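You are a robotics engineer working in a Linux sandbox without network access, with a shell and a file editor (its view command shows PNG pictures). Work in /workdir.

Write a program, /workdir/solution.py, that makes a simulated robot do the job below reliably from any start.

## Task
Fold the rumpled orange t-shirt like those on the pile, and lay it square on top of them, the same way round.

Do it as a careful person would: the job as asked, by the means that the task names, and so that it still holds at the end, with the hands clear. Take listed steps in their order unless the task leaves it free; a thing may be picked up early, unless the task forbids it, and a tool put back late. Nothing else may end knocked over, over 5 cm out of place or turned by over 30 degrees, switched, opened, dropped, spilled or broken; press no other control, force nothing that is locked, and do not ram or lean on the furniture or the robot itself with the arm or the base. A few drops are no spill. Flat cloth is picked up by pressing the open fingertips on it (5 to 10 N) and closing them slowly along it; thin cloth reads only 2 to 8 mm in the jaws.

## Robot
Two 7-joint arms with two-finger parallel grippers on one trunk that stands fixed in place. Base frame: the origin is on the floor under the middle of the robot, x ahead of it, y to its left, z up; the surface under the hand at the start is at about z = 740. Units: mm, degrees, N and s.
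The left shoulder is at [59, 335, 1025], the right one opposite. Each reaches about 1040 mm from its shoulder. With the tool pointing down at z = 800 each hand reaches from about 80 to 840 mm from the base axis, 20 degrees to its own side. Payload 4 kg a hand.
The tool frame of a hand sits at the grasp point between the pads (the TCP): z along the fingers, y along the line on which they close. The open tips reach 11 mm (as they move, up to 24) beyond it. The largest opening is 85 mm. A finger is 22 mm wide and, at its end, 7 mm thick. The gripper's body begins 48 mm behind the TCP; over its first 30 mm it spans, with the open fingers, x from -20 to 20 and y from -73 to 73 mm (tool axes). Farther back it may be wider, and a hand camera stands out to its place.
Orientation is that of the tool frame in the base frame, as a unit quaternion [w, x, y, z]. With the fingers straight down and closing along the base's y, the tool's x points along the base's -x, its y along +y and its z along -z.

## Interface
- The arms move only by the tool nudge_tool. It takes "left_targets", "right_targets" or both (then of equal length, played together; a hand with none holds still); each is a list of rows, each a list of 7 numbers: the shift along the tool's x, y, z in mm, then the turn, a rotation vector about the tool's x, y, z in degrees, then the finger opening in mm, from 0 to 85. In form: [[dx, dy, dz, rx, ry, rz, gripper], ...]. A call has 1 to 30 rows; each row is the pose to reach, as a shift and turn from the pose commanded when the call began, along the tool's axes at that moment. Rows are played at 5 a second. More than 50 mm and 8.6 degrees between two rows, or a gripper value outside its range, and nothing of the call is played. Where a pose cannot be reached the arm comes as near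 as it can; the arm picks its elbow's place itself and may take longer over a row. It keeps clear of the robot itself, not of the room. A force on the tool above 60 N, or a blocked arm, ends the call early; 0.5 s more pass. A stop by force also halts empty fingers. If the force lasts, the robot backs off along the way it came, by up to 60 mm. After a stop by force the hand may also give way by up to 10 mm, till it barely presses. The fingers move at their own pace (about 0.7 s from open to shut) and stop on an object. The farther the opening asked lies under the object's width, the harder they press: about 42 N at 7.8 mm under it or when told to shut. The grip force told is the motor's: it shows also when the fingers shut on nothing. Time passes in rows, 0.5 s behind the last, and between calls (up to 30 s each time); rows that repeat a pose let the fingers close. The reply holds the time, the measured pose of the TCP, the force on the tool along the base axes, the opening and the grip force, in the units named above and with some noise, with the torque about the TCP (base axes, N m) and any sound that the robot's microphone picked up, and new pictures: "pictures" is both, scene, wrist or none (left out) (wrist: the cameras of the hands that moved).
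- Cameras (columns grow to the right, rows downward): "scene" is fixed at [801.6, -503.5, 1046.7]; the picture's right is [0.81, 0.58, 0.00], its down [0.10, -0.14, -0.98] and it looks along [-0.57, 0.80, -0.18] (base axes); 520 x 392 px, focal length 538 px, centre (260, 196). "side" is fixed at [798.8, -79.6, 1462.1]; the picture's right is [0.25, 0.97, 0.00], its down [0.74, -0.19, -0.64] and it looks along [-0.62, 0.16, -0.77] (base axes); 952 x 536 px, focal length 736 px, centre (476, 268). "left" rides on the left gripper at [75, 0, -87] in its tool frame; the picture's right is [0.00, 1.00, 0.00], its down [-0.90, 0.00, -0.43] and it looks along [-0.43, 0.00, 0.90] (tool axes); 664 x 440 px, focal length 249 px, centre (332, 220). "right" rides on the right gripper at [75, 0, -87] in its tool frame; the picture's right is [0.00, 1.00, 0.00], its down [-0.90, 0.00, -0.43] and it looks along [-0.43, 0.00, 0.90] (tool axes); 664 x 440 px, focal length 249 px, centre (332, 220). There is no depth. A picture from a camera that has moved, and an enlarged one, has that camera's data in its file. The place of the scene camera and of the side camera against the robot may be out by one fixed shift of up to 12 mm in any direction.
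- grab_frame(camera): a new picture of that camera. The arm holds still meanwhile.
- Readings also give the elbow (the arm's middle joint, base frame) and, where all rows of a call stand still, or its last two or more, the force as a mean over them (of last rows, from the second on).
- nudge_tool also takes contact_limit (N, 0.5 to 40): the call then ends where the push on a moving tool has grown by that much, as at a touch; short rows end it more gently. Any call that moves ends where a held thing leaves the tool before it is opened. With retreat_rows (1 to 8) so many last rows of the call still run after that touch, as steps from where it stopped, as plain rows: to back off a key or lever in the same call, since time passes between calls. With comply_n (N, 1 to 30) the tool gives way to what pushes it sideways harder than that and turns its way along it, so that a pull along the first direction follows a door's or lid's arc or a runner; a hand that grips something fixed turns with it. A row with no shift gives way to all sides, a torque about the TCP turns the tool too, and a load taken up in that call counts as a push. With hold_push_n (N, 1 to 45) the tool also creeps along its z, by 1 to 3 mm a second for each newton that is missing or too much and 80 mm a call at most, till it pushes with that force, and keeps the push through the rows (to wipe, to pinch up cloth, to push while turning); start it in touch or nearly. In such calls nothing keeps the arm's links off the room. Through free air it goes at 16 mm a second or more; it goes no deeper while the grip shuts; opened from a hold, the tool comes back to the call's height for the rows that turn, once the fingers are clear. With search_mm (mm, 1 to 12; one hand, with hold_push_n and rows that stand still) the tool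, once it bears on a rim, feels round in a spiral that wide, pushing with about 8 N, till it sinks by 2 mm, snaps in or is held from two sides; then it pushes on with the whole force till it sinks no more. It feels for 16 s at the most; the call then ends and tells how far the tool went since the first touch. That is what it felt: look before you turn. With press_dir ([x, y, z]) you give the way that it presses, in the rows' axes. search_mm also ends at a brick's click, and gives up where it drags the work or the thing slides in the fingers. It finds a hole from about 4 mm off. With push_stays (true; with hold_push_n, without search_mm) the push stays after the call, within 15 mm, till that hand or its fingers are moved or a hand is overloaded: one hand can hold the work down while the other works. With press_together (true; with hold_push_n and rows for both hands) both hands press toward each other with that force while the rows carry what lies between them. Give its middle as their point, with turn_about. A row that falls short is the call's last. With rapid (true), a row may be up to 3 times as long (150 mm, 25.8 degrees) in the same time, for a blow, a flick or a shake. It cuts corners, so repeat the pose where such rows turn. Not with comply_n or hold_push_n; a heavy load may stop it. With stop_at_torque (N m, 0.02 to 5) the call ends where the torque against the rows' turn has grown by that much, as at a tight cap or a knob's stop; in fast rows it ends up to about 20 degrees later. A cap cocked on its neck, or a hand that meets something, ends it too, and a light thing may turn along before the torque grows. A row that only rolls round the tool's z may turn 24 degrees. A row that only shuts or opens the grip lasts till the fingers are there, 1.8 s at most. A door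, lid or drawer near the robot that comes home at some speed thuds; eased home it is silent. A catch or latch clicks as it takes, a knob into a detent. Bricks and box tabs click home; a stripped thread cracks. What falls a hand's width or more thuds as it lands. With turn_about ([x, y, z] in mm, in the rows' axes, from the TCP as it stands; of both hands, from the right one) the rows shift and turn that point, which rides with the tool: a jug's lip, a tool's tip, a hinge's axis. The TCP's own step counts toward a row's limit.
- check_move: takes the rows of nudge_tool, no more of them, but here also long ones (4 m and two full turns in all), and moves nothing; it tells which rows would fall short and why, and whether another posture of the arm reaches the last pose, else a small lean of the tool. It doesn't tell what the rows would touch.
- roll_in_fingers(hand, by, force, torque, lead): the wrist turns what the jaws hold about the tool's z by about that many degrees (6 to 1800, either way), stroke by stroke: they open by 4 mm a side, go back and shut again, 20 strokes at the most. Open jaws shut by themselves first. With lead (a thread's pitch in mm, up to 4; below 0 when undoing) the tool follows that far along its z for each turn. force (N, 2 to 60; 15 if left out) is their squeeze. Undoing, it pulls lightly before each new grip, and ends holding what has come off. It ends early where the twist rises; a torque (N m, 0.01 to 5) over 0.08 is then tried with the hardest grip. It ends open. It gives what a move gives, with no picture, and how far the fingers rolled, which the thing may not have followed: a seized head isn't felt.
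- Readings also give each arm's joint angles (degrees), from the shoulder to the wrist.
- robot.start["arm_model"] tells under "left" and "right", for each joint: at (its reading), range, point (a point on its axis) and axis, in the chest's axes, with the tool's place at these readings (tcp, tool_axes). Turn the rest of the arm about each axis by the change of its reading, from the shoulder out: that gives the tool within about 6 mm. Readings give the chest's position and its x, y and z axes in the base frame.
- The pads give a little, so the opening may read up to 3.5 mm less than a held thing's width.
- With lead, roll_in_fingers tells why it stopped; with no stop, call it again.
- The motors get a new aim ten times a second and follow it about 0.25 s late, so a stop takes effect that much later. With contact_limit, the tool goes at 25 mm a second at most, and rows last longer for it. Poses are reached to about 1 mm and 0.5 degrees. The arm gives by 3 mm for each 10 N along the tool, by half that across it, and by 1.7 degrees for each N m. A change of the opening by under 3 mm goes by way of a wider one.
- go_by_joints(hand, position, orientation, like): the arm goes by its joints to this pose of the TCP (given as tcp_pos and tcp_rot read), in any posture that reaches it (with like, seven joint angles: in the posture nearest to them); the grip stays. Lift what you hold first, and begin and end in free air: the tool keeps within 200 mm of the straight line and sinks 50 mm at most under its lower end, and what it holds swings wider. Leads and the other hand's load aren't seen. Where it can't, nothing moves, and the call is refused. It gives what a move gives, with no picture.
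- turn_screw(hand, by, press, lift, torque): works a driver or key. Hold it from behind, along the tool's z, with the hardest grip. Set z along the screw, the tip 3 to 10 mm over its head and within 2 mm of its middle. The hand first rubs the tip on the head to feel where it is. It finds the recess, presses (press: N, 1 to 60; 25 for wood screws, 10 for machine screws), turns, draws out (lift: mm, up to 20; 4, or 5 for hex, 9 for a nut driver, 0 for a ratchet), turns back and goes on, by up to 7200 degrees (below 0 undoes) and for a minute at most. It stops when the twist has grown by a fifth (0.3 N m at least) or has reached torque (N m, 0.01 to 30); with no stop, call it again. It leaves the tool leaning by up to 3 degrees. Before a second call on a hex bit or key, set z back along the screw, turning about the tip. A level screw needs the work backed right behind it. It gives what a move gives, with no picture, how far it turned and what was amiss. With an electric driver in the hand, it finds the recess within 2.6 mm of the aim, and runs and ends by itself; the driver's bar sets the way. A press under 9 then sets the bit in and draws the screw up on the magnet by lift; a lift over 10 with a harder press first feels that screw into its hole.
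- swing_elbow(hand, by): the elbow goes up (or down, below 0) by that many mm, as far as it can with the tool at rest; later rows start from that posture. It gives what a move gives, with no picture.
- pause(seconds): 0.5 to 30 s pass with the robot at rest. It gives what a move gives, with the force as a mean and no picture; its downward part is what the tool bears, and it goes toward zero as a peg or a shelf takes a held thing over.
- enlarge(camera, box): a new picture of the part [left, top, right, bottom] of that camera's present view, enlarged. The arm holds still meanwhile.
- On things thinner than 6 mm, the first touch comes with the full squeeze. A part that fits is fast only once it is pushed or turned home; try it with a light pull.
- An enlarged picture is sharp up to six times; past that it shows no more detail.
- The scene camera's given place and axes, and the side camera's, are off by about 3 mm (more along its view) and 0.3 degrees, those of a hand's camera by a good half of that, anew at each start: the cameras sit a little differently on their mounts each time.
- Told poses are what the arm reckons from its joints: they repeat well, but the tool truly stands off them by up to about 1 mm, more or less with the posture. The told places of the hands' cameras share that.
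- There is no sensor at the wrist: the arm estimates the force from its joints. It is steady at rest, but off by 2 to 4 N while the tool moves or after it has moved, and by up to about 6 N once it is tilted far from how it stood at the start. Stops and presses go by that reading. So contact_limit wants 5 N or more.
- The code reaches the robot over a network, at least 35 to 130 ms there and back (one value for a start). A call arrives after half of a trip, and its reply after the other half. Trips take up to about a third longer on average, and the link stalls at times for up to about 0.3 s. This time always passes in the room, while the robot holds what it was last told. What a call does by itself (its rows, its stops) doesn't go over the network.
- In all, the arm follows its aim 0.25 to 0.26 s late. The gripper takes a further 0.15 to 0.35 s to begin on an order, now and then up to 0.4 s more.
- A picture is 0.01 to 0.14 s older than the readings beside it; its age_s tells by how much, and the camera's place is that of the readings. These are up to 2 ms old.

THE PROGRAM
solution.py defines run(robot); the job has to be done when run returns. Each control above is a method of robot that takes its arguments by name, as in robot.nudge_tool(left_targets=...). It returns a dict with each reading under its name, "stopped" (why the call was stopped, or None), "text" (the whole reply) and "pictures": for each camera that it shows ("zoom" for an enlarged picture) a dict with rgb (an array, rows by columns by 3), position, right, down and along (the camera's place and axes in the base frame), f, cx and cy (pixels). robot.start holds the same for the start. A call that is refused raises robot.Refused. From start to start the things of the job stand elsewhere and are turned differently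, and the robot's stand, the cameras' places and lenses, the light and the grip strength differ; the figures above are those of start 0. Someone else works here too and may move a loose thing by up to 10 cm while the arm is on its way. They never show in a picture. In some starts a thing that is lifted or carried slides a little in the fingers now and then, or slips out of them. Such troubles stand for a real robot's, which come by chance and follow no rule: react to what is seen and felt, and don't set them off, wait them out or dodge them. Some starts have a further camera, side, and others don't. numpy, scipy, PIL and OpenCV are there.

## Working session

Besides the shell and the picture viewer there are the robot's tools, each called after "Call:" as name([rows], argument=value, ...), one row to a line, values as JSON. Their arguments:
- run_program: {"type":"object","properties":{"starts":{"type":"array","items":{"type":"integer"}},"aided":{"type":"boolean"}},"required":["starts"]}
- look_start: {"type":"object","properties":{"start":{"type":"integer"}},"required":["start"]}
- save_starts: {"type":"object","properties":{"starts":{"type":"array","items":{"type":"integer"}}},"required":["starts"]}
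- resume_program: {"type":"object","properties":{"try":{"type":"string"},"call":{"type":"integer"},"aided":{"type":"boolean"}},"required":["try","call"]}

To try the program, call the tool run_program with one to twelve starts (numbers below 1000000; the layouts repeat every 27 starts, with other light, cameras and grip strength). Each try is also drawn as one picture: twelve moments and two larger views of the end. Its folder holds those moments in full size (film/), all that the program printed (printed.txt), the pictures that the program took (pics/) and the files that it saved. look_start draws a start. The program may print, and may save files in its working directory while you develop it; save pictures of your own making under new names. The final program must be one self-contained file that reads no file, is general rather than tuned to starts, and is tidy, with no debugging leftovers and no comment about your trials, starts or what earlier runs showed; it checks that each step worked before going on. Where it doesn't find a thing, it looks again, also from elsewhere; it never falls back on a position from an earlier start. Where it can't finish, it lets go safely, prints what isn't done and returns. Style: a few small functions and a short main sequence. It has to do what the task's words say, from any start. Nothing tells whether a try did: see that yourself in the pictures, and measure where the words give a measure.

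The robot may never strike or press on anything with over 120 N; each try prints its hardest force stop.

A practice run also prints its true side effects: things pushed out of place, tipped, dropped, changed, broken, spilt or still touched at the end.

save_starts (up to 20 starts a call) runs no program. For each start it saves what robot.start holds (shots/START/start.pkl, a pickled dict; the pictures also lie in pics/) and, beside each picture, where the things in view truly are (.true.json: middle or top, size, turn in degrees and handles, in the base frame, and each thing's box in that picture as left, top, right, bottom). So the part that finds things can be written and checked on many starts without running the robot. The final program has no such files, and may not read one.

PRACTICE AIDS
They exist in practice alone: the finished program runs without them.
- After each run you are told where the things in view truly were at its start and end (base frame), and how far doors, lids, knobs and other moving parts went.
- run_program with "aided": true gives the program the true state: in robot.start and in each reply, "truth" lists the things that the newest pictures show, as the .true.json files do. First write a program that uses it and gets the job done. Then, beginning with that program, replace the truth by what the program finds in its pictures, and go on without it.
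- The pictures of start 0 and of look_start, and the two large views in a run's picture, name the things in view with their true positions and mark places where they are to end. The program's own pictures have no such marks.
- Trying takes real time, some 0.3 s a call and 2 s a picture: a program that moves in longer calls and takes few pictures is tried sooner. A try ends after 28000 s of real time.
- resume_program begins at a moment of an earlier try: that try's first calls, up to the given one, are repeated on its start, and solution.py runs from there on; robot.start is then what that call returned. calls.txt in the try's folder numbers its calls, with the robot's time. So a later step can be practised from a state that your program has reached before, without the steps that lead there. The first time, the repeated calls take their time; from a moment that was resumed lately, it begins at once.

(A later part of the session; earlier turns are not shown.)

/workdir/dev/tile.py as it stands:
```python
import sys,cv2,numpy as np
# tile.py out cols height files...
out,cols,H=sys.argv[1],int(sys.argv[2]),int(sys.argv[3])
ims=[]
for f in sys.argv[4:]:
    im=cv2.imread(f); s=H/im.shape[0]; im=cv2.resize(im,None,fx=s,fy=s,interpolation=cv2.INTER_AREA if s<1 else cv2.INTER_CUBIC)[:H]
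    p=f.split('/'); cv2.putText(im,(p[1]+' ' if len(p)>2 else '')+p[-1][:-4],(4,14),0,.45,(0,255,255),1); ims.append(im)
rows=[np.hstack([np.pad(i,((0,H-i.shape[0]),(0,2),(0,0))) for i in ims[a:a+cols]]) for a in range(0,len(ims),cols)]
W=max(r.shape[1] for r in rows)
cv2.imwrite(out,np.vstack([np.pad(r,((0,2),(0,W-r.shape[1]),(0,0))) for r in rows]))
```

```bash
cd /workdir; cat > dev/lib2.py <<'E'
import numpy as np, cv2, pickle, time
from scipy.spatial.transform import Rotation as Rot
HANDS=('left','right'); SIDE={'left':1,'right':-1}
DOWN=Rot.from_matrix([[-1,0,0],[0,1,0],[0,0,-1]])
TABLE=740.; TIP=24.
LOG=open('log.txt','w')
def say(*a): print(*a,file=LOG,flush=True)
def unit(v): v=np.asarray(v,float); return v/max(np.linalg.norm(v),1e-9)
def tilted(t): return Rot.from_rotvec([t[1],-t[0],0],degrees=True)
def reachable(h,v):
    v=v.copy(); sh=np.array([59,335*SIDE[h],1025.]); out=unit((v[:3]-sh)[:2])
    for _ in range(300):
        z=tilted(v[4:6]).apply([0,0,-1]); w=v[:3]-310*z-sh; d=np.linalg.norm(w)
        if d<700 and np.arccos(np.clip(w@z/d,-1,1))-np.arccos(np.clip((d*d+314**2-420**2)/(2*d*314),-1,1))<np.radians(105): break
        v[4:6]+=.25*out
    return v
def rot_of(v): return tilted(v[4:6])*Rot.from_euler('z',v[3],degrees=True)*DOWN
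KEY={'p':slice(0,3),'xy':slice(0,2),'z':2,'yaw':3,'tilt':slice(4,6),'g':6}
class Bot:
    def __init__(s,robot):
        s.r=robot; s.last=robot.start; s.t0=time.time(); s.truth=None; s.keep(robot.start); s.k=0
        s.grip={h:0.0 if robot.start[h+'_gripper_force']>4 else min(85,robot.start[h+'_gripper_width']) for h in HANDS}
    def keep(s,r):
        for t in r.get('truth',[]) or []:
            if t['name']=='orange t-shirt': s.truth=t
    def pos(s,h): return np.array(s.last[h+'_tcp_pos'],float)
    def rot(s,h):
        w,x,y,z=s.last[h+'_tcp_rot']; return Rot.from_quat([x,y,z,w])
    def state(s,h):
        R=s.rot(h); z=R.apply([0,0,1]); t=unit(z[:2])*np.degrees(np.arccos(np.clip(-z[2],-1,1)))
        yaw=(tilted(t).inv()*R*DOWN.inv()).as_rotvec(degrees=True)[2]
        return np.array([*s.pos(h),((yaw*SIDE[h]+20)%360-20)*SIDE[h],*t,s.grip[h]])
    def log(s,tag=''):
        l=s.last
        extra=[x for x in l['text'].split('\n') if not x.startswith(('left_','right_','time','chest','left joints','right joints'))]
        say(f"[{l['time']:.1f}|{time.time()-s.t0:.0f}] {tag} {extra or ''}",*[f"\n    {h[0]}: {l[h+'_tcp_pos']} F{l[h+'_wrist_force']} w{l[h+'_gripper_width']} g{l[h+'_gripper_force']} q{[round(q) for q in l[h+'_joint angles']]}" for h in HANDS])
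    def move(s,step=45,**kw):
        ways={h:kw.pop(h) for h in HANDS if h in kw}
        ways={h:[w] if isinstance(w,dict) else w for h,w in ways.items()}
        turn=8*(3 if kw.get('rapid') else 1)
        cur={h:s.state(h) for h in ways}; rows={h:[] for h in ways}
        for i in range(max(map(len,ways.values()))):
            nxt={}
            for h in ways:
                n=cur[h].copy(); w=ways[h][min(i,len(ways[h])-1)]
                if 'p' in w: n[4:6]=0
                for k,v in w.items(): n[KEY[k]]=v
                nxt[h]=reachable(h,n)
            n=max(1,int(np.ceil(max(np.linalg.norm((nxt[h]-cur[h])[:3]) for h in ways)/step)))
            while True:
                seg={h:[cur[h]]+[reachable(h,cur[h]+(nxt[h]-cur[h])*k/n) for k in range(1,n+1)] for h in ways}
                worst=max(np.degrees((rot_of(a).inv()*rot_of(b)).magnitude()) for h in ways for a,b in zip(seg[h],seg[h][1:]))
                if worst<=turn or n>60: break
                n=max(n+1,int(n*worst/turn))
            for h in ways: rows[h]+=seg[h][1:]
            cur=nxt
        N=len(next(iter(rows.values())))
        for a in range(0,N,30):
            args={}
            for h in rows:
                p,R=s.pos(h),s.rot(h).inv()
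                args[h+'_targets']=[[*map(float,R.apply(v[:3]-p)),*map(float,(R*rot_of(v)).as_rotvec(degrees=True)),float(v[6])] for v in rows[h][a:a+30]]
                s.grip[h]=args[h+'_targets'][-1][6]
            s.last=s.r.nudge_tool(**args,**kw); s.keep(s.last)
            if s.last['stopped']: s.log('STOP'); break
            if 'hold_push_n' not in kw and max(np.linalg.norm(rows[h][a:a+30][-1][:3]-s.pos(h)) for h in rows)>12: s.log('SHORT'); break
        return s.last
    def pic(s,cam,tag='',box=None):
        r=s.r.enlarge(camera=cam,box=box) if box else s.r.grab_frame(camera=cam)
        p=r['pictures']['zoom' if box else cam]; s.keep(r)
        if tag and s.truth: say('truth',tag,{k:s.truth[k] for k in('own_corners','neck','lies_open','top_z')})
        return p
    def yaw_for(s,h,d,near=None):
        y=np.degrees(np.arctan2(d[1],d[0]))-90
        c=[y+180*k for k in range(-3,4) if 35<=(y+180*k)*SIDE[h]<=285]
        return min(c,key=lambda v:abs(v-(160*SIDE[h] if near is None else near)))
    def pinch(s,opening=40,steps=(20,0),force=7,near=None,**at):
        s.move(**{h:[dict(p=[*xy[:2],TABLE+TIP+90],yaw=s.yaw_for(h,d,near and near*SIDE[h]),g=opening),dict(z=TABLE+TIP+8)] for h,(xy,d) in at.items()})
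        s.move(**{h:[{}]*3+[dict(g=g) for g in steps] for h in at},hold_push_n=force); s.log('pinch')
    def home(s,y=0):
        s.move(**{h:dict(p=[370,y+150*SIDE[h],1283],yaw=180*SIDE[h],tilt=(20,0),g=85) for h in HANDS},rapid=True,step=80)
    def look(s,tag,y=0,z=745):
        s.home(y); s.log('home')
        ims=[ortho(s.pic(h,tag if h=='left' else '',box=[132+50*SIDE[h],0,532+50*SIDE[h],265]),z,(200,900),(y-450,y+550),1.) for h in HANDS]
        s.k+=1
        for h,im in zip(HANDS,ims): cv2.imwrite(f'o{s.k:02d}_{tag}_{h[0]}.png',im[...,::-1])
    def release(s,hands=HANDS,g=40):
        s.move(**{h:[dict(g=g)] for h in hands}); s.move(**{h:[dict(z=s.pos(h)[2]+90)] for h in hands})
    def stretch(s,most):
        a,b=s.pos('left'),s.pos('right'); u=unit(a-b); m=(a+b)/2
        s.move(left=dict(p=m+u*most/2),right=dict(p=m-u*most/2),step=10,contact_limit=5); s.log('stretch')
        return np.linalg.norm(s.pos('left')-s.pos('right'))
def project(p, P):
    d=np.asarray(P,float)-np.asarray(p['position']); z=d@np.asarray(p['along'])
    return np.stack([p['cx']+p['f']*(d@np.asarray(p['right']))/z, p['cy']+p['f']*(d@np.asarray(p['down']))/z],-1), z
def ortho(p, z=740, x=(100,1000), y=(-800,900), s=2.0):
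    X,Y=np.meshgrid(np.arange(x[1],x[0],-s),np.arange(y[1],y[0],-s),indexing='ij')
    uv,d=project(p,np.stack([X,Y,np.full_like(X,z)],-1)); uv[d<=0]=-10
    return cv2.remap(p['rgb'],uv[...,0].astype('f4')-.5,uv[...,1].astype('f4')-.5,cv2.INTER_LINEAR)
LIKE=[-10,10,-30,70,10,80,-30]
def unwind(b):
    for h in HANDS:
        v=np.array([400,230*SIDE[h],1200,180*SIDE[h],15,0,85.]); x,y,z,w=rot_of(v).as_quat()
        b.last=b.r.go_by_joints(hand=h,position=list(v[:3]),orientation=[w,x,y,z],like=LIKE); b.log('unwind')
E
cat > dev/e3.py <<'E'
def lay(b,w,y0,L=450):
    b.move(**{h:[dict(p=[820,y0+SIDE[h]*w/2,TABLE+L+30]),dict(p=[760,y0+SIDE[h]*w/2,TABLE+L-60]),dict(p=[450,y0+SIDE[h]*w/2,830]),dict(p=[330,y0+SIDE[h]*w/2,778])] for h in HANDS}); b.log('down')
    b.release()
def run(robot):
    b=Bot(robot); unwind(b)
    b.look('a',-50); T=b.truth
    c=np.array(T['own_corners'])[:2,:2]; c=c[np.argsort(-c[:,1])]; u=unit(c[0]-c[1]); n=np.array([-u[1],u[0]])
    b.pinch(left=(c[0]-10*u+12*n,n),right=(c[1]+0*u+5*n,n),near=90)
    b.move(**{h:[dict(p=[560,-80+130*SIDE[h],950],yaw=90*SIDE[h]),dict(p=[560,-80+130*SIDE[h],1260])] for h in HANDS}); b.log('up')
    w=b.stretch(360)-6; b.pic('scene','up')
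    lay(b,w,-80); b.look('hem',-80); T=b.truth
    c=np.array(T['own_corners'])[:2,:2]; c=c[np.argsort(-c[:,1])]; u=unit(c[0]-c[1]); n=np.array([-u[1],u[0]]); k=np.array(T['neck'][:2])
    b.pinch(left=(k+140*u+45*n,n),right=(k-140*u+45*n,n),near=90)
    b.move(**{h:[dict(p=[560,-80+130*SIDE[h],950],yaw=90*SIDE[h]),dict(p=[560,-80+130*SIDE[h],1260])] for h in HANDS}); b.log('up')
    w=b.stretch(400)-6; b.pic('scene','up')
    lay(b,w,-80,410); b.look('sh',-80)
E
cat dev/lib2.py dev/e3.py > solution.py
```

```text
(no output)
```

Call:
resume_program(try="004_start22", call=17, aided=true)

```text
start 22: the program ran to its end; ended at 113 s after 27 calls; force stops 0; side effects: none; picture: runs/005_start22/film.png
truly, at the start (base frame, mm): orange t-shirt middle [454.0, -1.0, 764.0], its own corners (two of the hem, then the upper outer ends) [[388.0, -21.0, 741.0], [413.0, -14.0, 742.0], [493.0, -42.0, 741.0], [365.0, 97.0, 741.0]], the middle of its top edge [494.0, 54.0, 742.0], 21% lying open; folded orange t-shirt middle [440.0, 384.0, 771.0], turned -102.0 degrees; folded orange t-shirt middle [450.0, 381.0, 750.0], turned -105.0 degrees
truly, at the end (base frame, mm): orange t-shirt middle [539.0, -260.0, 756.0], its own corners (two of the hem, then the upper outer ends) [[496.0, -228.0, 743.0], [658.0, -296.0, 745.0], [410.0, -292.0, 741.0], [706.0, -267.0, 766.0]], the middle of its top edge [438.0, -321.0, 761.0], 29% lying open
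truly, parts that move: brown mailer right inner wall turns from 90 (shut) to 0 (open) degrees: 0 at the start, 0 to 0 on the way, 0 at the end
```

```bash
cd /workdir; R=$(ls -dt runs/*|head -1); ls $R; cat $R/log.txt | cut -c1-220
```

```text
calls.txt
film
film.png
log.txt
o01_a_l.png
o01_a_r.png
o02_hem_l.png
o02_hem_r.png
o03_sh_l.png
o03_sh_r.png
pics
printed.txt
solution.py
[54.0|4] unwind  
    l: [400.1, 229.9, 1200.2] F[1.2, -1.9, 0.0] w39.7 g0.0 q[0, -4, -18, 84, 4, 86, -18] 
    r: [521.5, -41.4, 1245.4] F[0.3, 0.6, -2.2] w85.1 g0.1 q[10, 30, -57, 42, 33, 101, 133]
[62.3|10] unwind  
    l: [400.2, 229.9, 1200.2] F[-2.1, -1.5, 0.4] w39.7 g0.0 q[0, -4, -18, 84, 4, 86, -18] 
    r: [400.4, -230.3, 1199.8] F[0.1, 0.3, -0.4] w85.1 g0.0 q[3, -4, -16, 84, 4, 86, -19]
[63.9|11] home  
    l: [370.4, 100.5, 1283.0] F[-1.7, -1.5, -1.2] w85.1 g0.1 q[17, 4, -35, 62, 18, 101, -46] 
    r: [369.7, -199.8, 1283.2] F[1.1, -0.7, -1.8] w85.1 g0.0 q[6, -6, -21, 71, 7, 97, -26]
truth a {'own_corners': [[657.0, 34.0, 742.0], [606.0, -248.0, 742.0], [413.0, -292.0, 759.0], [393.0, 206.0, 752.0]], 'neck': [495.0, -35.0, 746.0], 'lies_open': 0.63, 'top_z': 769.0}
[71.6|36] pinch  
    l: [643.4, 25.7, 767.5] F[-3.4, 1.0, 6.4] w3.5 g32.9 q[14, 68, -39, 52, 38, 69, 54] 
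    r: [602.3, -245.4, 765.5] F[0.0, 2.2, 6.9] w3.8 g32.8 q[-1, 52, -18, 84, 19, 47, 57]
[74.8|56] up  
    l: [561.4, 48.4, 1256.5] F[1.7, 0.1, -0.7] w3.5 g32.6 q[14, 30, -44, 36, 28, 98, 50] 
    r: [561.4, -209.0, 1255.4] F[0.1, 0.2, -2.0] w3.8 g32.6 q[2, 25, -26, 38, 14, 105, 70]
[77.0|65] STOP ["stopped in row 5 (right hand): the force on the tool changed by as much as was asked; the commanded pose now lies on the row's line, as far along as the tool got"] 
    l: [561.4, 76.5, 1255.9] F[-0.2, -3.3, -0.8] w3.5 g32.9 q[10, 30, -46, 36, 29, 101, 52] 
    r: [561.9, -237.1, 1254.7] F[0.0, 3.7, -2.4] w3.8 g32.8 q[-1, 24, -26, 40, 13, 104, 73]
[77.0|65] stretch ["stopped in row 5 (right hand): the force on the tool changed by as much as was asked; the commanded pose now lies on the row's line, as far along as the tool got"] 
    l: [561.4, 76.5, 1255.9] F[-0.2, -3.3, -0.8] w3.5 g32.9 q[10, 30, -46, 36, 29, 101, 52] 
    r: [561.9, -237.1, 1254.7] F[0.0, 3.7, -2.4] w3.8 g32.8 q[-1, 24, -26, 40, 13, 104, 73]
truth up {'own_corners': [[568.0, 83.0, 1236.0], [566.0, -236.0, 1239.0], [591.0, -272.0, 868.0], [561.0, 97.0, 873.0]], 'neck': [574.0, -70.0, 806.0], 'lies_open': 0.11, 'top_z': 1250.0}
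[82.1|91] down  
    l: [329.4, 77.2, 779.1] F[-2.4, -3.0, 1.0] w3.2 g33.0 q[20, 39, -32, 120, 40, 32, 8] 
    r: [329.8, -235.2, 779.1] F[3.8, 3.8, -1.0] w3.5 g32.8 q[9, 30, -13, 136, 24, 16, 46]
[86.6|103] home  
    l: [370.8, 69.0, 1283.2] F[-0.7, -0.8, 2.5] w85.1 g0.2 q[42, 7, -12, 58, 18, 102, -48] 
    r: [371.3, -228.7, 1282.4] F[0.5, 0.2, -0.6] w85.1 g0.0 q[-21, -9, -35, 72, 0, 96, -14]
truth hem {'own_corners': [[317.0, 67.0, 753.0], [332.0, -232.0, 759.0], [653.0, -333.0, 743.0], [642.0, 101.0, 744.0]], 'neck': [742.0, -79.0, 742.0], 'lies_open': 0.82, 'top_z': 771.0}
[94.7|132] pinch  
    l: [692.6, 59.1, 765.9] F[-1.7, -0.8, 6.8] w0.0 g24.3 q[17, 69, -19, 43, 19, 69, 56] 
    r: [705.8, -221.0, 765.2] F[0.0, 0.5, 6.4] w3.2 g33.2 q[-4, 68, -39, 54, 39, 68, 65]
[98.0|147] up  
    l: [560.3, 46.2, 1254.5] F[-0.2, -0.6, -0.2] w0.0 g24.3 q[20, 28, -24, 37, 15, 96, 55] 
    r: [560.9, -209.0, 1255.0] F[-0.2, -0.3, -1.3] w2.9 g33.0 q[-6, 28, -49, 39, 28, 106, 64]
[102.3|163] stretch  
    l: [560.7, 118.7, 1254.1] F[1.4, -1.8, -0.7] w0.0 g23.7 q[13, 26, -24, 38, 13, 101, 62] 
    r: [561.4, -281.2, 1255.2] F[1.2, 1.2, -2.1] w2.9 g33.2 q[-15, 27, -49, 40, 26, 107, 72]
truth up {'own_corners': [[533.0, -224.0, 744.0], [561.0, -292.0, 822.0], [520.0, -313.0, 1129.0], [615.0, -242.0, 859.0]], 'neck': [616.0, -310.0, 1128.0], 'lies_open': 0.1, 'top_z': 1244.0}
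[107.4|191] down  
    l: [325.6, 117.3, 780.0] F[-0.7, 0.4, 1.3] w0.0 g23.6 q[26, 34, -16, 125, 22, 24, 30] 
    r: [329.8, -277.7, 777.9] F[1.5, 0.4, -0.6] w2.9 g32.8 q[-11, 33, -29, 137, 49, 20, 29]
[112.6|208] home  
    l: [370.4, 69.0, 1282.6] F[0.5, -1.6, 1.9] w85.1 g0.1 q[62, 6, 12, 59, 14, 101, -45] 
    r: [372.1, -229.4, 1282.8] F[0.7, 0.1, -1.8] w85.1 g0.0 q[-68, -20, -52, 72, -21, 100, 8]
truth sh {'own_corners': [[496.0, -228.0, 743.0], [658.0, -296.0, 745.0], [410.0, -292.0, 741.0], [706.0, -267.0, 766.0]], 'neck': [438.0, -321.0, 761.0], 'lies_open': 0.29, 'top_z': 795.0}
```

```bash
cd /workdir; R=runs/005_start22; python3 dev/tile.py v/a.png 2 630 $R/o01_a_r.png $R/o02_hem_r.png
```

```text
(no output)
```

View /workdir/v/a.png

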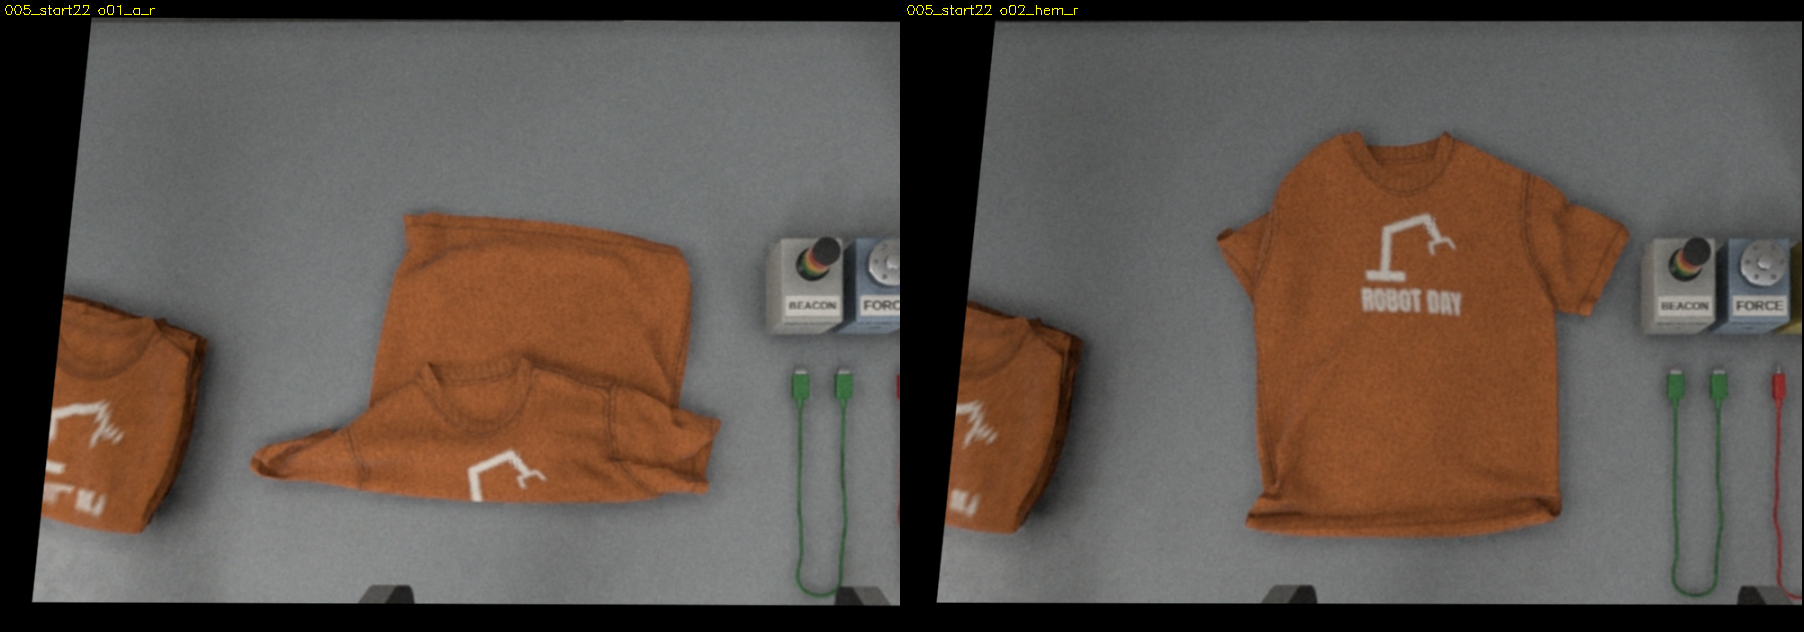

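```bash
cd /workdir; cat runs/005_start22/calls.txt | tr '\n' ';'; sed -i 's/p=\[370,y+150\*SIDE\[h\],1283\],yaw=180\*SIDE\[h\],tilt=(20,0)/p=[450,y+130*SIDE[h],1283],yaw=180*SIDE[h],tilt=(13,0)/' dev/lib2.py; cat > dev/e4.py <<'E'
def lay(b,w,y0,L=450):
    b.move(**{h:[dict(p=[820,y0+SIDE[h]*w/2,TABLE+L+30]),dict(p=[760,y0+SIDE[h]*w/2,TABLE+L-60]),dict(p=[450,y0+SIDE[h]*w/2,830]),dict(p=[330,y0+SIDE[h]*w/2,790])] for h in HANDS}); b.log('down')
    b.release()
def frame(T):
    c=np.array(T['own_corners'])[:,:2]; k=np.array(T['neck'][:2]); n=unit(k-c[:2].mean(0)); u=np.array([-n[1],n[0]]); u*=np.sign(u[1])
    return k,n,u,c[:2][np.argsort(-c[:2,1])],c[2:][np.argsort(-c[2:,1])]
def sleeves(b):
    k,n,u,hem,sl=frame(b.truth)
    b.pinch(left=(sl[0]-15*u-12*n,u),right=(sl[1]+15*u-15*n,u))
    b.move(**{h:[dict(z=820),dict(xy=k-110*n+SIDE[h]*u*225)] for h in HANDS})
    w=b.stretch(540)-4
    b.move(**{h:[dict(xy=k-90*n+SIDE[h]*u*w/2,z=790)] for h in HANDS}); b.release()
def run(robot):
    b=Bot(robot)
    sleeves(b); b.look('sl',-60)
    k,n,u,hem,sl=frame(b.truth)
    b.pinch(left=(k+135*u-50*n,u),right=(k-135*u-50*n,u))
    b.move(**{h:[dict(p=[560,-50+110*SIDE[h],950]),dict(p=[560,-50+110*SIDE[h],1240])] for h in HANDS}); b.log('up')
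    w=b.stretch(400)-6; b.pic('scene','up')
    lay(b,w,-50,410); b.look('sh',-60)
E
cat dev/lib2.py dev/e4.py > solution.py
```

```text
1 2.8 s nudge_tool;2 7.0 s nudge_tool;3 14.2 s nudge_tool;4 19.0 s nudge_tool;5 23.2 s nudge_tool;6 25.7 s nudge_tool;7 25.8 s enlarge;8 29.2 s nudge_tool;9 31.1 s nudge_tool;10 34.5 s nudge_tool;11 34.6 s grab_frame;12 34.7 s grab_frame;13 39.8 s nudge_tool;14 42.8 s nudge_tool;15 46.8 s nudge_tool;16 46.9 s grab_frame;17 47.0 s enlarge;18 54.0 s go_by_joints;19 62.3 s go_by_joints;20 63.9 s nudge_tool;21 64.0 s enlarge;22 64.2 s enlarge;23 68.0 s nudge_tool;24 71.6 s nudge_tool;25 74.8 s nudge_tool;26 77.0 s nudge_tool;27 77.0 s grab_frame;28 82.1 s nudge_tool;29 83.5 s nudge_tool;30 84.5 s nudge_tool;31 86.6 s nudge_tool;32 86.7 s enlarge;33 86.9 s enlarge;34 91.3 s nudge_tool;35 94.7 s nudge_tool;36 98.0 s nudge_tool;37 102.3 s nudge_tool;38 102.4 s grab_frame;39 107.4 s nudge_tool;40 109.2 s nudge_tool;41 110.2 s nudge_tool;42 112.6 s nudge_tool;43 112.7 s enlarge;44 112.8 s enlarge;
```

Call:
resume_program(try="005_start22", call=33, aided=true)

```text
start 22: the program ran to its end; ended at 136 s after 21 calls; force stops 0; side effects: none; picture: runs/006_start22/film.png
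truly, at the start (base frame, mm): orange t-shirt middle [454.0, -1.0, 764.0], its own corners (two of the hem, then the upper outer ends) [[388.0, -21.0, 741.0], [413.0, -14.0, 742.0], [493.0, -42.0, 741.0], [365.0, 97.0, 741.0]], the middle of its top edge [494.0, 54.0, 742.0], 21% lying open; folded orange t-shirt middle [440.0, 384.0, 771.0], turned -102.0 degrees; folded orange t-shirt middle [450.0, 381.0, 750.0], turned -105.0 degrees
truly, at the end (base frame, mm): orange t-shirt middle [446.0, -49.0, 747.0], its own corners (two of the hem, then the upper outer ends) [[664.0, 114.0, 742.0], [681.0, -189.0, 742.0], [424.0, -180.0, 769.0], [392.0, 80.0, 774.0]], the middle of its top edge [380.0, -53.0, 746.0], 69% lying open
truly, parts that move: brown mailer right inner wall turns from 90 (shut) to 0 (open) degrees: 0 at the start, 0 to 0 on the way, 0 at the end
```

```bash
cd /workdir; R=$(ls -dt runs/*|head -1); grep -A2 -e pinch -e '] stretch' -e SHORT $R/log.txt | cut -c1-130; grep truth $R/log.txt; python3 dev/tile.py v/a.png 2 700 $R/o*_r.png
```

```text
[98.4|85] pinch  
    l: [633.3, 84.2, 768.4] F[-0.8, -0.8, 6.9] w4.5 g32.3 q[20, 58, -6, 64, 6, 57, -27] 
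    r: [640.0, -317.2, 765.3] F[0.3, 0.4, 6.3] w3.5 g13.7 q[-11, 56, -24, 76, 25, 53, -18]
--
[102.4|130] stretch ["stopped in row 4 (left hand): the force on the tool changed by as much as was asked; the commanded pose now 
    l: [628.3, 165.3, 816.1] F[-0.4, -3.9, -0.4] w3.8 g33.2 q[13, 51, -6, 72, 5, 58, -20] 
    r: [633.4, -325.7, 814.0] F[1.3, 3.6, -1.0] w3.2 g33.6 q[-13, 52, -25, 76, 23, 58, -16]
--
[120.0|197] pinch  
    l: [685.1, 55.8, 766.7] F[-2.2, -1.7, 7.1] w3.2 g32.5 q[22, 67, -6, 44, 5, 68, -24] 
    r: [679.6, -209.4, 765.4] F[-0.1, 3.3, 7.7] w3.8 g12.3 q[0, 62, -25, 62, 25, 61, -27]
--
[126.0|231] stretch ["stopped in row 4 (right hand): the force on the tool changed by as much as was asked; the commanded pose now
    l: [561.3, 84.6, 1235.2] F[0.9, -1.8, 1.0] w3.2 g33.1 q[23, 27, -6, 37, 3, 100, -26] 
    r: [560.5, -185.0, 1233.7] F[-0.2, 3.6, -0.2] w3.8 g11.4 q[4, 27, -30, 39, 16, 105, -25]
truth sl {'own_corners': [[348.0, 79.0, 751.0], [364.0, -217.0, 759.0], [666.0, -341.0, 744.0], [675.0, 157.0, 749.0]], 'neck': [732.0, -77.0, 742.0], 'lies_open': 0.8, 'top_z': 771.0}
truth up {'own_corners': [[489.0, 82.0, 829.0], [521.0, -193.0, 826.0], [591.0, -194.0, 1092.0], [598.0, 108.0, 1129.0]], 'neck': [611.0, -55.0, 1197.0], 'lies_open': 0.17, 'top_z': 1233.0}
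truth sh {'own_corners': [[664.0, 114.0, 742.0], [681.0, -189.0, 742.0], [424.0, -180.0, 769.0], [392.0, 80.0, 774.0]], 'neck': [380.0, -53.0, 746.0], 'lies_open': 0.69, 'top_z': 784.0}
```

View /workdir/v/a.png

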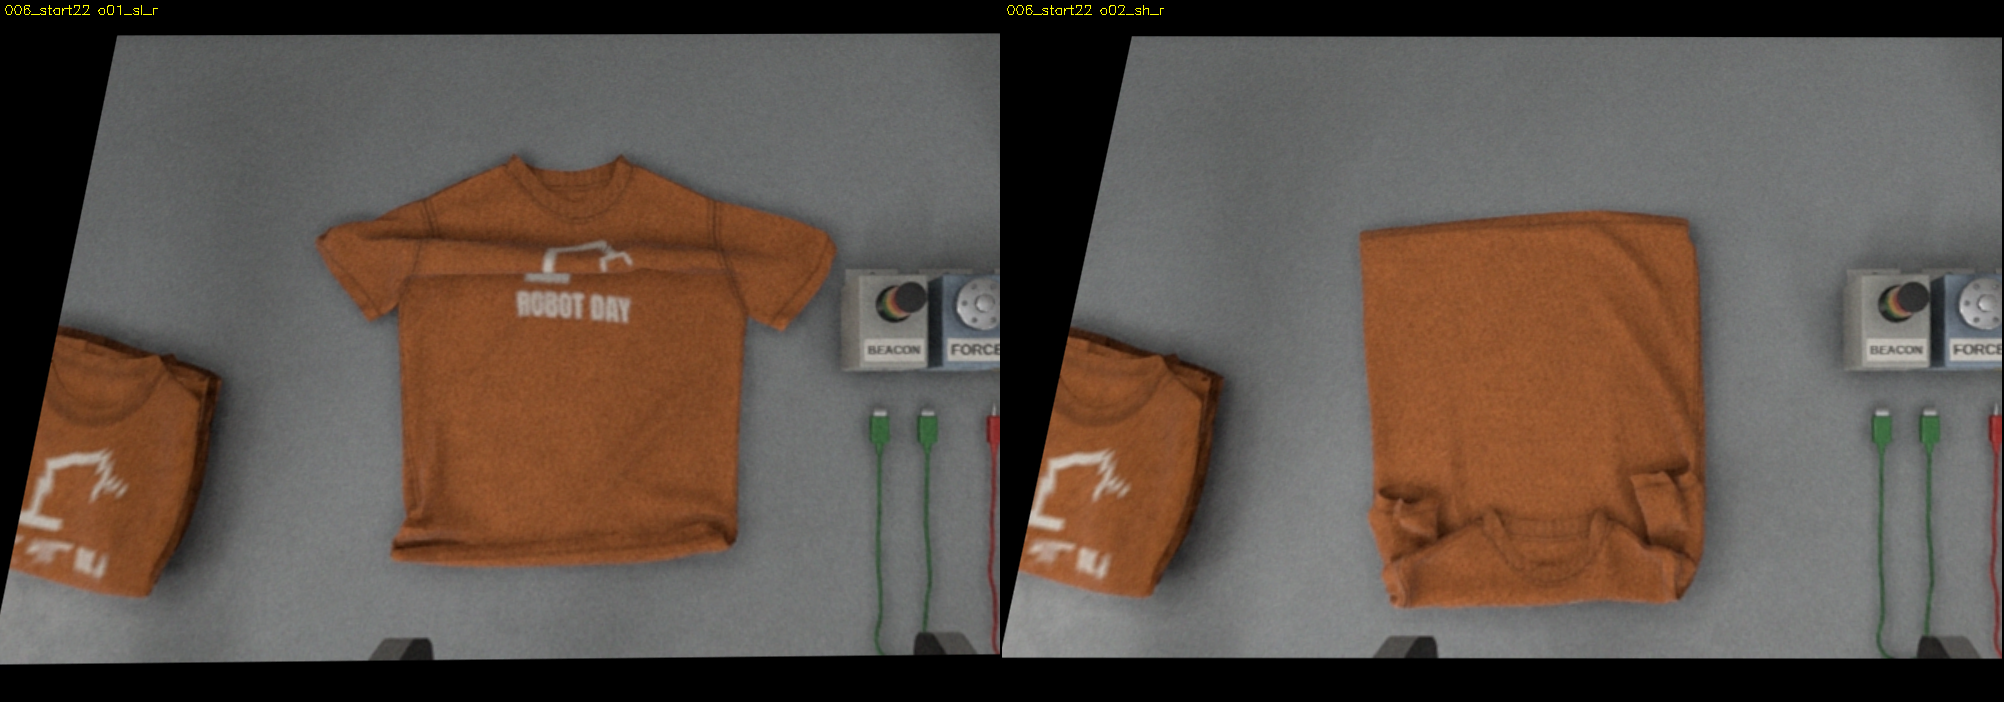

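```bash
cd /workdir; python3 - <<'E'
s=open('dev/lib2.py').read()
# positions now mean the closed fingertip
s=s.replace("w=v[:3]-310*z-sh","w=v[:3]-334*z-sh")
s=s.replace("def pos(s,h): return np.array(s.last[h+'_tcp_pos'],float)","def tcp(s,h): return np.array(s.last[h+'_tcp_pos'],float)\n    def pos(s,h): return s.tcp(h)+s.rot(h).apply([0,0,TIP])")
s=s.replace("p,R=s.pos(h),s.rot(h).inv()","p,R=s.tcp(h),s.rot(h).inv()").replace("R.apply(v[:3]-p)","R.apply(v[:3]-rot_of(v).apply([0,0,TIP])-p)")
s=s.replace("1283]","1260]")
a=s.index("    def pinch"); b=s.index("    def home")
s=s[:a]+'''    def pinch(s,opening=36,steps=(18,0),force=7,near=None,follow=0,**at):
        s.move(**{h:[dict(p=[*xy[:2],TABLE+90],yaw=s.yaw_for(h,d,near and near*SIDE[h]),g=opening),dict(z=TABLE+10)] for h,(xy,d) in at.items()})
        s.move(**{h:[dict(xy=xy)]*3+[dict(g=g,xy=xy+follow*np.array(d)*(opening-g)/2) for g in steps] for h,(xy,d) in at.items()},hold_push_n=force); s.log('pinch')
'''+s[b:]
open('dev/lib2.py','w').write(s)
E
cat > dev/e5.py <<'E'
def frame(T):
    c=np.array(T['own_corners'])[:,:2]; k=np.array(T['neck'][:2]); n=unit(k-c[:2].mean(0)); u=np.array([-n[1],n[0]]); u*=np.sign(u[1])
    return k,n,u,c[:2][np.argsort(-c[:2,1])],c[2:][np.argsort(-c[2:,1])]
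def run(robot):
    b=Bot(robot); y0=-50
    k,n,u,hem,sl=frame(b.truth)
    b.pinch(left=(np.array([668-12,140-14.]),-u),right=(np.array([681-12,-189+14.]),u))
    b.move(**{h:[dict(p=[560,y0+135*SIDE[h],950],yaw=180*SIDE[h]),dict(p=[400,y0+135*SIDE[h],1230])] for h in HANDS}); b.log('up')
    w=b.stretch(400)-6; b.pic('scene','up')
    b.move(**{h:[dict(p=[x,y0+SIDE[h]*w/2,z]) for x,z in ((260,1210),(330,1130),(650,810),(760,765))] for h in HANDS}); b.log('down')
    b.release(); b.look('hem',-60)
    k,n,u,hem,sl=frame(b.truth)
    b.pinch(left=(sl[0]-12*u-12*n,-u),right=(sl[1]+12*u-12*n,u))
    b.move(step=15,**{h:[dict(z=760),dict(xy=k-85*n+SIDE[h]*u*232)] for h in HANDS}); b.log('spread'); b.release()
    b.look('sl',-60)
E
cat dev/lib2.py dev/e5.py > solution.py; tail -1 runs/006_start22/calls.txt
```

```text
54 135.7 s enlarge
```

Call:
resume_program(try="006_start22", call=54, aided=true)

```text
start 22: the program ran to its end; ended at 181 s after 19 calls; force stops 0; side effects: none; picture: runs/007_start22/film.png
truly, at the start (base frame, mm): orange t-shirt middle [454.0, -1.0, 764.0], its own corners (two of the hem, then the upper outer ends) [[388.0, -21.0, 741.0], [413.0, -14.0, 742.0], [493.0, -42.0, 741.0], [365.0, 97.0, 741.0]], the middle of its top edge [494.0, 54.0, 742.0], 21% lying open; folded orange t-shirt middle [440.0, 384.0, 771.0], turned -102.0 degrees; folded orange t-shirt middle [450.0, 381.0, 750.0], turned -105.0 degrees
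truly, at the end (base frame, mm): orange t-shirt middle [457.0, 4.0, 746.0], its own corners (two of the hem, then the upper outer ends) [[702.0, 163.0, 745.0], [675.0, -145.0, 747.0], [389.0, -253.0, 757.0], [371.0, 189.0, 741.0]], the middle of its top edge [268.0, -14.0, 742.0], 82% lying open
```

```bash
cd /workdir; R=$(ls -dt runs/*|head -1); grep -A2 -e pinch -e '] stretch' -e SHORT -e spread $R/log.txt | cut -c1-130; grep truth $R/log.txt; tail -1 $R/calls.txt; python3 dev/tile.py v/a.png 2 600 $R/o*_r.png
```

```text
[146.7|50] pinch  
    l: [656.9, 122.7, 766.1] F[-2.1, -2.4, 7.4] w2.9 g26.6 q[18, 59, -1, 63, 0, 58, -22] 
    r: [670.3, -173.0, 766.1] F[1.4, 1.1, 6.8] w3.5 g10.2 q[4, 62, -24, 62, 24, 61, -25]
--
[152.8|84] stretch ["stopped in row 4 (left hand): the force on the tool changed by as much as was asked; the commanded pose now l
    l: [400.6, 105.3, 1248.6] F[-1.0, -3.8, -0.1] w2.6 g27.5 q[30, 10, -4, 58, 0, 104, -34] 
    r: [398.8, -207.5, 1248.9] F[-0.1, 3.2, -0.6] w3.5 g10.4 q[-7, 6, -30, 64, 3, 104, -22]
--
[172.8|189] pinch  
    l: [468.0, 122.1, 768.0] F[-0.3, -1.1, 7.0] w6.4 g13.2 q[26, 42, -1, 104, 1, 34, -32] 
    r: [447.6, -276.2, 766.6] F[1.2, 1.5, 6.9] w4.5 g21.2 q[-3, 39, -15, 116, 20, 27, -24]
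[175.2|211] spread  
    l: [388.3, 175.7, 780.9] F[-2.7, -9.9, 0.4] w6.7 g13.2 q[24, 33, -2, 122, 1, 24, -30] 
    r: [414.5, -280.4, 780.9] F[0.8, 9.6, -0.5] w4.5 g21.4 q[-4, 34, -16, 122, 20, 26, -23]
truth up {'own_corners': [[407.0, 104.0, 1224.0], [406.0, -203.0, 1211.0], [325.0, -240.0, 859.0], [372.0, 162.0, 867.0]], 'neck': [370.0, -51.0, 793.0], 'lies_open': 0.14, 'top_z': 1237.0}
truth hem {'own_corners': [[772.0, 116.0, 742.0], [772.0, -176.0, 749.0], [435.0, -290.0, 741.0], [454.0, 133.0, 741.0]], 'neck': [317.0, -57.0, 742.0], 'lies_open': 0.89, 'top_z': 769.0}
truth sl {'own_corners': [[702.0, 163.0, 745.0], [675.0, -145.0, 747.0], [389.0, -253.0, 757.0], [371.0, 189.0, 741.0]], 'neck': [268.0, -14.0, 742.0], 'lies_open': 0.82, 'top_z': 770.0}
73 180.6 s enlarge
```

View /workdir/v/a.png

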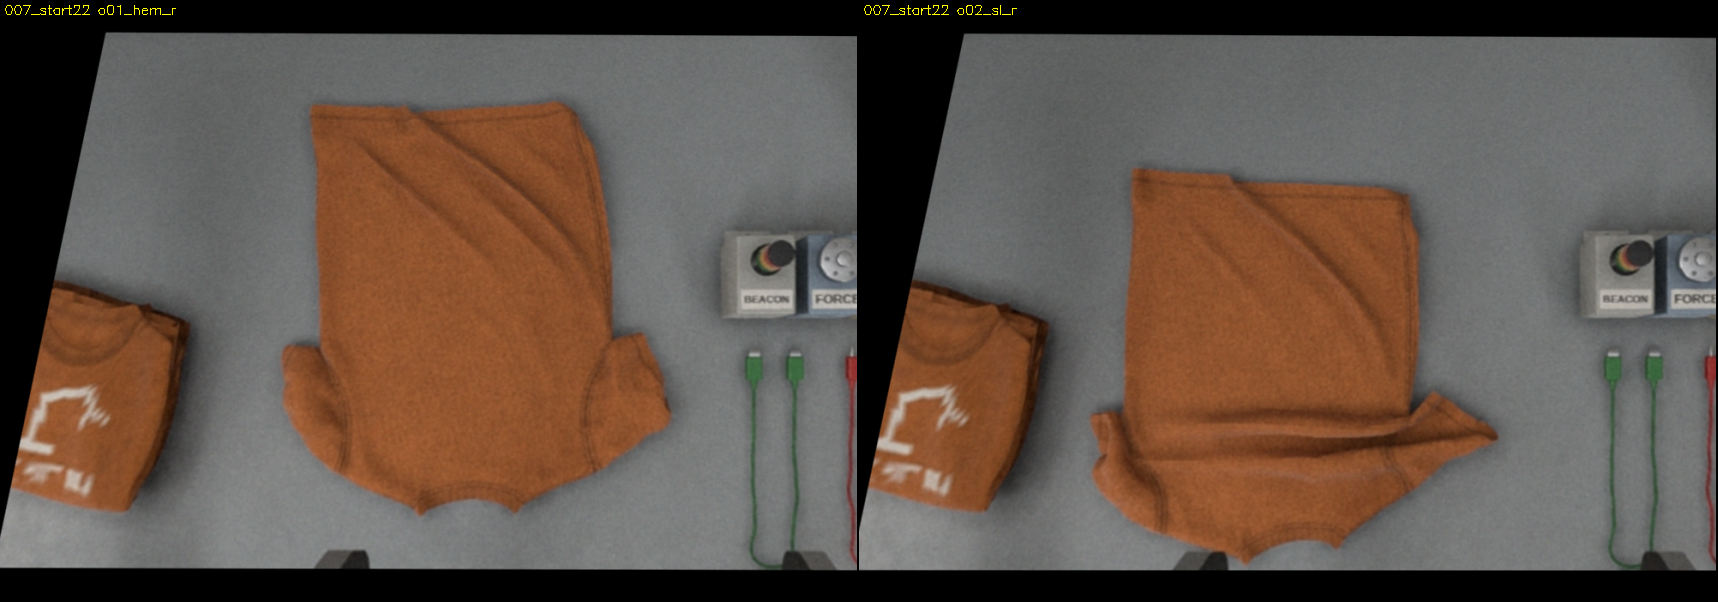

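```bash
cd /workdir; cat >> dev/lib2.py <<'E'
from scipy import ndimage as ndi
def disk(r): return cv2.getStructuringElement(cv2.MORPH_ELLIPSE,(2*r+1,2*r+1))
def orange(im):
    f=cv2.GaussianBlur(im.astype('f4'),(0,0),1.2); ok=im.sum(2)>0
    f=f/np.median((f/(f.sum(2,keepdims=True)+1e-3))[ok],0)
    m=((f[...,0]-f[...,1])/(f.sum(2)+1)>.14).astype('u1')
    m=cv2.morphologyEx(m,cv2.MORPH_CLOSE,disk(3)); m=ndi.binary_fill_holes(m).astype('u1')
    return cv2.morphologyEx(m,cv2.MORPH_OPEN,disk(3))
def outline(b,tag,y=-60,near=(520,-60),z=746,h='right'):
    b.look(tag,y,z); im=cv2.imread(f'o{b.k:02d}_{tag}_{h[0]}.png')[...,::-1]
    cs=[c[:,0] for c in cv2.findContours(orange(im),cv2.RETR_EXTERNAL,cv2.CHAIN_APPROX_NONE)[0] if cv2.contourArea(c)>8000]
    cs=[np.c_[900-c[:,1],y+550-c[:,0]].astype(float) for c in cs]
    return min(cs,key=lambda c:np.linalg.norm(c.mean(0)-near))
E
cat > dev/e6.py <<'E'
K=np.array([300,-57.]); D=unit(np.array([775,-45.])-K); U=np.array([-D[1],D[0]])
def flap(b,h,e,s,half=100,tilt=30):
    inw=-s*U; c=e+10*inw
    b.pinch(follow=1,**{h:(c,inw)})
    p=b.pos(h)[:2]; r=(p-K)@U*s-half; o=p+r*inw; say('r',r)
    way=[dict(p=[*(o-r*np.cos(a)*inw),TABLE+6+16*a/np.pi+.85*r*np.sin(a)],tilt=-inw*tilt*a/np.pi) for a in np.linspace(0,np.pi,9)[1:]]
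    b.move(step=25,**{h:way}); b.move(**{h:dict(g=30)}); q=b.pos(h)
    b.move(**{h:[dict(xy=q[:2]+25*inw,z=q[2]+45),dict(z=q[2]+100)]})
def pick(C,s,what):
    a=(C-K)@U*s; d=(C-K)@D
    if what=='sleeve': i=np.argmax(np.where(abs(d-115)<4,a,-1e9))
    else: i=np.argmax(np.where(abs(d-(d.max()-40))<4,a,-1e9))
    return C[i]
def run(robot):
    b=Bot(robot)
    C=outline(b,'0')
    for h,s,what in (('right',-1,'sleeve'),('right',-1,'hem'),('left',1,'hem'),('left',1,'sleeve')):
        flap(b,h,pick(C,s,what),s); C=outline(b,h+what)
E
cat dev/lib2.py dev/e6.py > solution.py; tail -12 runs/007_start22/calls.txt | tr '\n' ';'
```

```text
62 160.0 s nudge_tool;63 162.1 s nudge_tool;64 162.2 s enlarge;65 162.3 s enlarge;66 165.4 s nudge_tool;67 172.8 s nudge_tool;68 175.2 s nudge_tool;69 177.2 s nudge_tool;70 178.2 s nudge_tool;71 180.4 s nudge_tool;72 180.4 s enlarge;73 180.6 s enlarge;
```

Call:
resume_program(try="007_start22", call=65, aided=true)

```text
start 22: the program ran to its end; ended at 210 s after 35 calls; force stops 0; side effects: none; picture: runs/008_start22/film.png
truly, at the start (base frame, mm): orange t-shirt middle [454.0, -1.0, 764.0], its own corners (two of the hem, then the upper outer ends) [[388.0, -21.0, 741.0], [413.0, -14.0, 742.0], [493.0, -42.0, 741.0], [365.0, 97.0, 741.0]], the middle of its top edge [494.0, 54.0, 742.0], 21% lying open; folded orange t-shirt middle [440.0, 384.0, 771.0], turned -102.0 degrees; folded orange t-shirt middle [450.0, 381.0, 750.0], turned -105.0 degrees
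truly, at the end (base frame, mm): orange t-shirt middle [531.0, -26.0, 746.0], its own corners (two of the hem, then the upper outer ends) [[772.0, 116.0, 742.0], [765.0, -151.0, 758.0], [428.0, -36.0, 759.0], [454.0, 133.0, 741.0]], the middle of its top edge [317.0, -57.0, 742.0], 71% lying open
```

```bash
cd /workdir; R=$(ls -dt runs/*|head -1); grep -A3 -e pinch -e '] stretch' -e SHORT -e STOP $R/log.txt | grep -v w85 | cut -c1-130; grep truth $R/log.txt; tail -1 $R/calls.txt; python3 dev/tile.py v/a.png 2 520 $(ls $R/o*_r.png | tail -4)
```

```text
[168.3|11] pinch  
    r: [420.0, -262.0, 766.4] F[0.8, -1.5, 1.7] w4.5 g32.8 q[1, 37, -13, 121, 20, 24, -29]
r 108.01448976020748
[175.9|46] SHORT ['right hand out of reach, approached as far as the arm can: row 2 (row 2: the arm would meet the other arm; shor
    r: [421.6, -50.0, 973.8] F[1.3, 0.8, -0.7] w48.6 g0.0 q[44, 34, -8, 77, 21, 86, -56]
[175.9|46] home ['right hand out of reach, approached as far as the arm can: row 2 (row 2: the arm would meet the other arm; short
--
[177.5|48] SHORT ['right hand out of reach, approached as far as the arm can: row 1 (row 1: the arm would meet the other arm; shor
    r: [421.3, -49.5, 973.8] F[0.9, 0.5, -0.9] w76.2 g0.0 q[45, 35, -8, 77, 22, 86, -56]
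[178.8|49] pinch ["right hand out of reach, approached as far as the arm can: row 1 (row 1: the arm would meet the robot's body; s
    r: [421.3, -49.5, 973.8] F[0.9, 0.5, -0.5] w35.8 g0.0 q[45, 35, -8, 77, 22, 86, -56]
r -94.9641552860123
[180.1|50] SHORT ['right hand out of reach, approached as far as the arm can: row 1 (row 1: the arm would meet the other arm; shor
    r: [421.3, -49.6, 971.7] F[0.8, 0.4, 0.5] w0.0 g26.6 q[45, 35, -8, 77, 22, 86, -56]
[182.3|51] SHORT ['right hand out of reach, approached as far as the arm can: row 1 (row 1: the arm would meet the other arm; shor
    r: [420.6, -39.3, 990.3] F[0.4, 0.2, -2.1] w30.1 g0.1 q[45, 35, -8, 74, 21, 89, -55]
[183.7|52] SHORT ['right hand out of reach, approached as far as the arm can: row 1 (row 1: the arm would meet the other arm; shor
    r: [420.9, -39.6, 990.3] F[0.1, 0.0, -2.3] w40.6 g0.1 q[45, 35, -8, 74, 21, 89, -55]
[183.7|52] home ['right hand out of reach, approached as far as the arm can: row 1 (row 1: the arm would meet the other arm; short
--
[185.4|54] SHORT ['left hand out of reach, approached as far as the arm can: row 1 (row 1: the arm would meet the other arm; short
    l: [443.7, 70.3, 1282.5] F[1.0, -0.8, 0.7] w80.3 g0.0 q[39, 15, -2, 47, 10, 104, -37] 
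    r: [420.9, -39.6, 990.2] F[-0.1, 0.3, -2.2] w40.6 g0.0 q[45, 35, -8, 74, 21, 89, -55]
[187.4|55] pinch  
    l: [563.9, 70.3, 1276.4] F[-0.7, 0.4, -2.2] w0.0 g26.5 q[31, 23, 0, 39, 8, 95, -29] 
    r: [420.9, -39.6, 990.2] F[-0.3, 0.5, -1.0] w40.6 g0.1 q[45, 35, -8, 74, 21, 89, -55]
r 18.15740040456143
[195.7|61] SHORT ['left hand out of reach, approached as far as the arm can: row 25 (row 25: the arm would meet the other arm; sho
    l: [573.1, 41.7, 792.7] F[-1.8, -0.1, 1.3] w0.0 g26.3 q[14, 73, -64, 59, 67, 92, -66] 
    r: [420.9, -39.6, 990.1] F[0.3, -0.4, -1.6] w40.6 g0.0 q[45, 35, -8, 74, 21, 89, -55]
[201.2|65] SHORT ['left hand out of reach, approached as far as the arm can: row 1 (row 1: the arm would meet the other arm; short
    l: [557.0, 24.2, 944.1] F[-1.7, 0.5, 0.5] w38.7 g0.0 q[14, 69, -89, 54, 78, 112, -68] 
[201.2|65] home ['left hand out of reach, approached as far as the arm can: row 1 (row 1: the arm would meet the other arm; short 
--
[202.8|68] SHORT ['left hand out of reach, approached as far as the arm can: row 1 (row 1: the arm would meet the other arm; short
    l: [557.0, 24.2, 944.0] F[-1.6, 0.4, 0.2] w76.2 g0.0 q[14, 69, -89, 54, 78, 112, -68] 
[204.1|69] pinch ["left hand out of reach, approached as far as the arm can: row 1 (row 1: the arm would meet the robot's body; sh
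    l: [557.0, 24.2, 944.0] F[-2.0, 0.3, 0.3] w35.8 g0.1 q[14, 69, -89, 54, 78, 112, -68] 
r -20.180745793014196
[205.4|70] SHORT ['left hand out of reach, approached as far as the arm can: row 1 (row 1: the arm would meet the other arm; short
    l: [557.0, 24.2, 944.0] F[-1.9, -0.1, 0.1] w0.0 g26.5 q[14, 69, -89, 54, 78, 112, -68] 
[208.2|72] SHORT ['left hand out of reach, approached as far as the arm can: row 4 (row 4: the arm would meet the other arm; short
    l: [557.8, 0.3, 1019.6] F[2.2, -0.5, -16.5] w30.1 g0.1 q[22, 62, -83, 40, 77, 116, -60] 
[209.5|73] SHORT ['left hand out of reach, approached as far as the arm can: row 1 (row 1: the arm would meet the other arm; short
    l: [533.4, 16.2, 1085.0] F[2.3, -0.8, -0.1] w44.2 g0.0 q[18, 56, -88, 44, 73, 118, -62] 
[209.5|73] home ['left hand out of reach, approached as far as the arm can: row 1 (row 1: the arm would meet the other arm; short 
truth 0 {'own_corners': [[772.0, 116.0, 742.0], [772.0, -176.0, 749.0], [435.0, -290.0, 741.0], [454.0, 133.0, 741.0]], 'neck': [317.0, -57.0, 742.0], 'lies_open': 0.89, 'top_z': 769.0}
truth rightsleeve {'own_corners': [[772.0, 116.0, 742.0], [765.0, -151.0, 758.0], [428.0, -36.0, 759.0], [454.0, 133.0, 741.0]], 'neck': [317.0, -57.0, 742.0], 'lies_open': 0.71, 'top_z': 773.0}
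truth righthem {'own_corners': [[772.0, 116.0, 742.0], [765.0, -151.0, 758.0], [428.0, -36.0, 759.0], [454.0, 133.0, 741.0]], 'neck': [317.0, -57.0, 742.0], 'lies_open': 0.71, 'top_z': 773.0}
truth lefthem {'own_corners': [[772.0, 116.0, 742.0], [765.0, -151.0, 758.0], [428.0, -36.0, 759.0], [454.0, 133.0, 741.0]], 'neck': [317.0, -57.0, 742.0], 'lies_open': 0.71, 'top_z': 773.0}
truth leftsleeve {'own_corners': [[772.0, 116.0, 742.0], [765.0, -151.0, 758.0], [428.0, -36.0, 759.0], [454.0, 133.0, 741.0]], 'neck': [317.0, -57.0, 742.0], 'lies_open': 0.71, 'top_z': 773.0}
100 209.7 s enlarge
```

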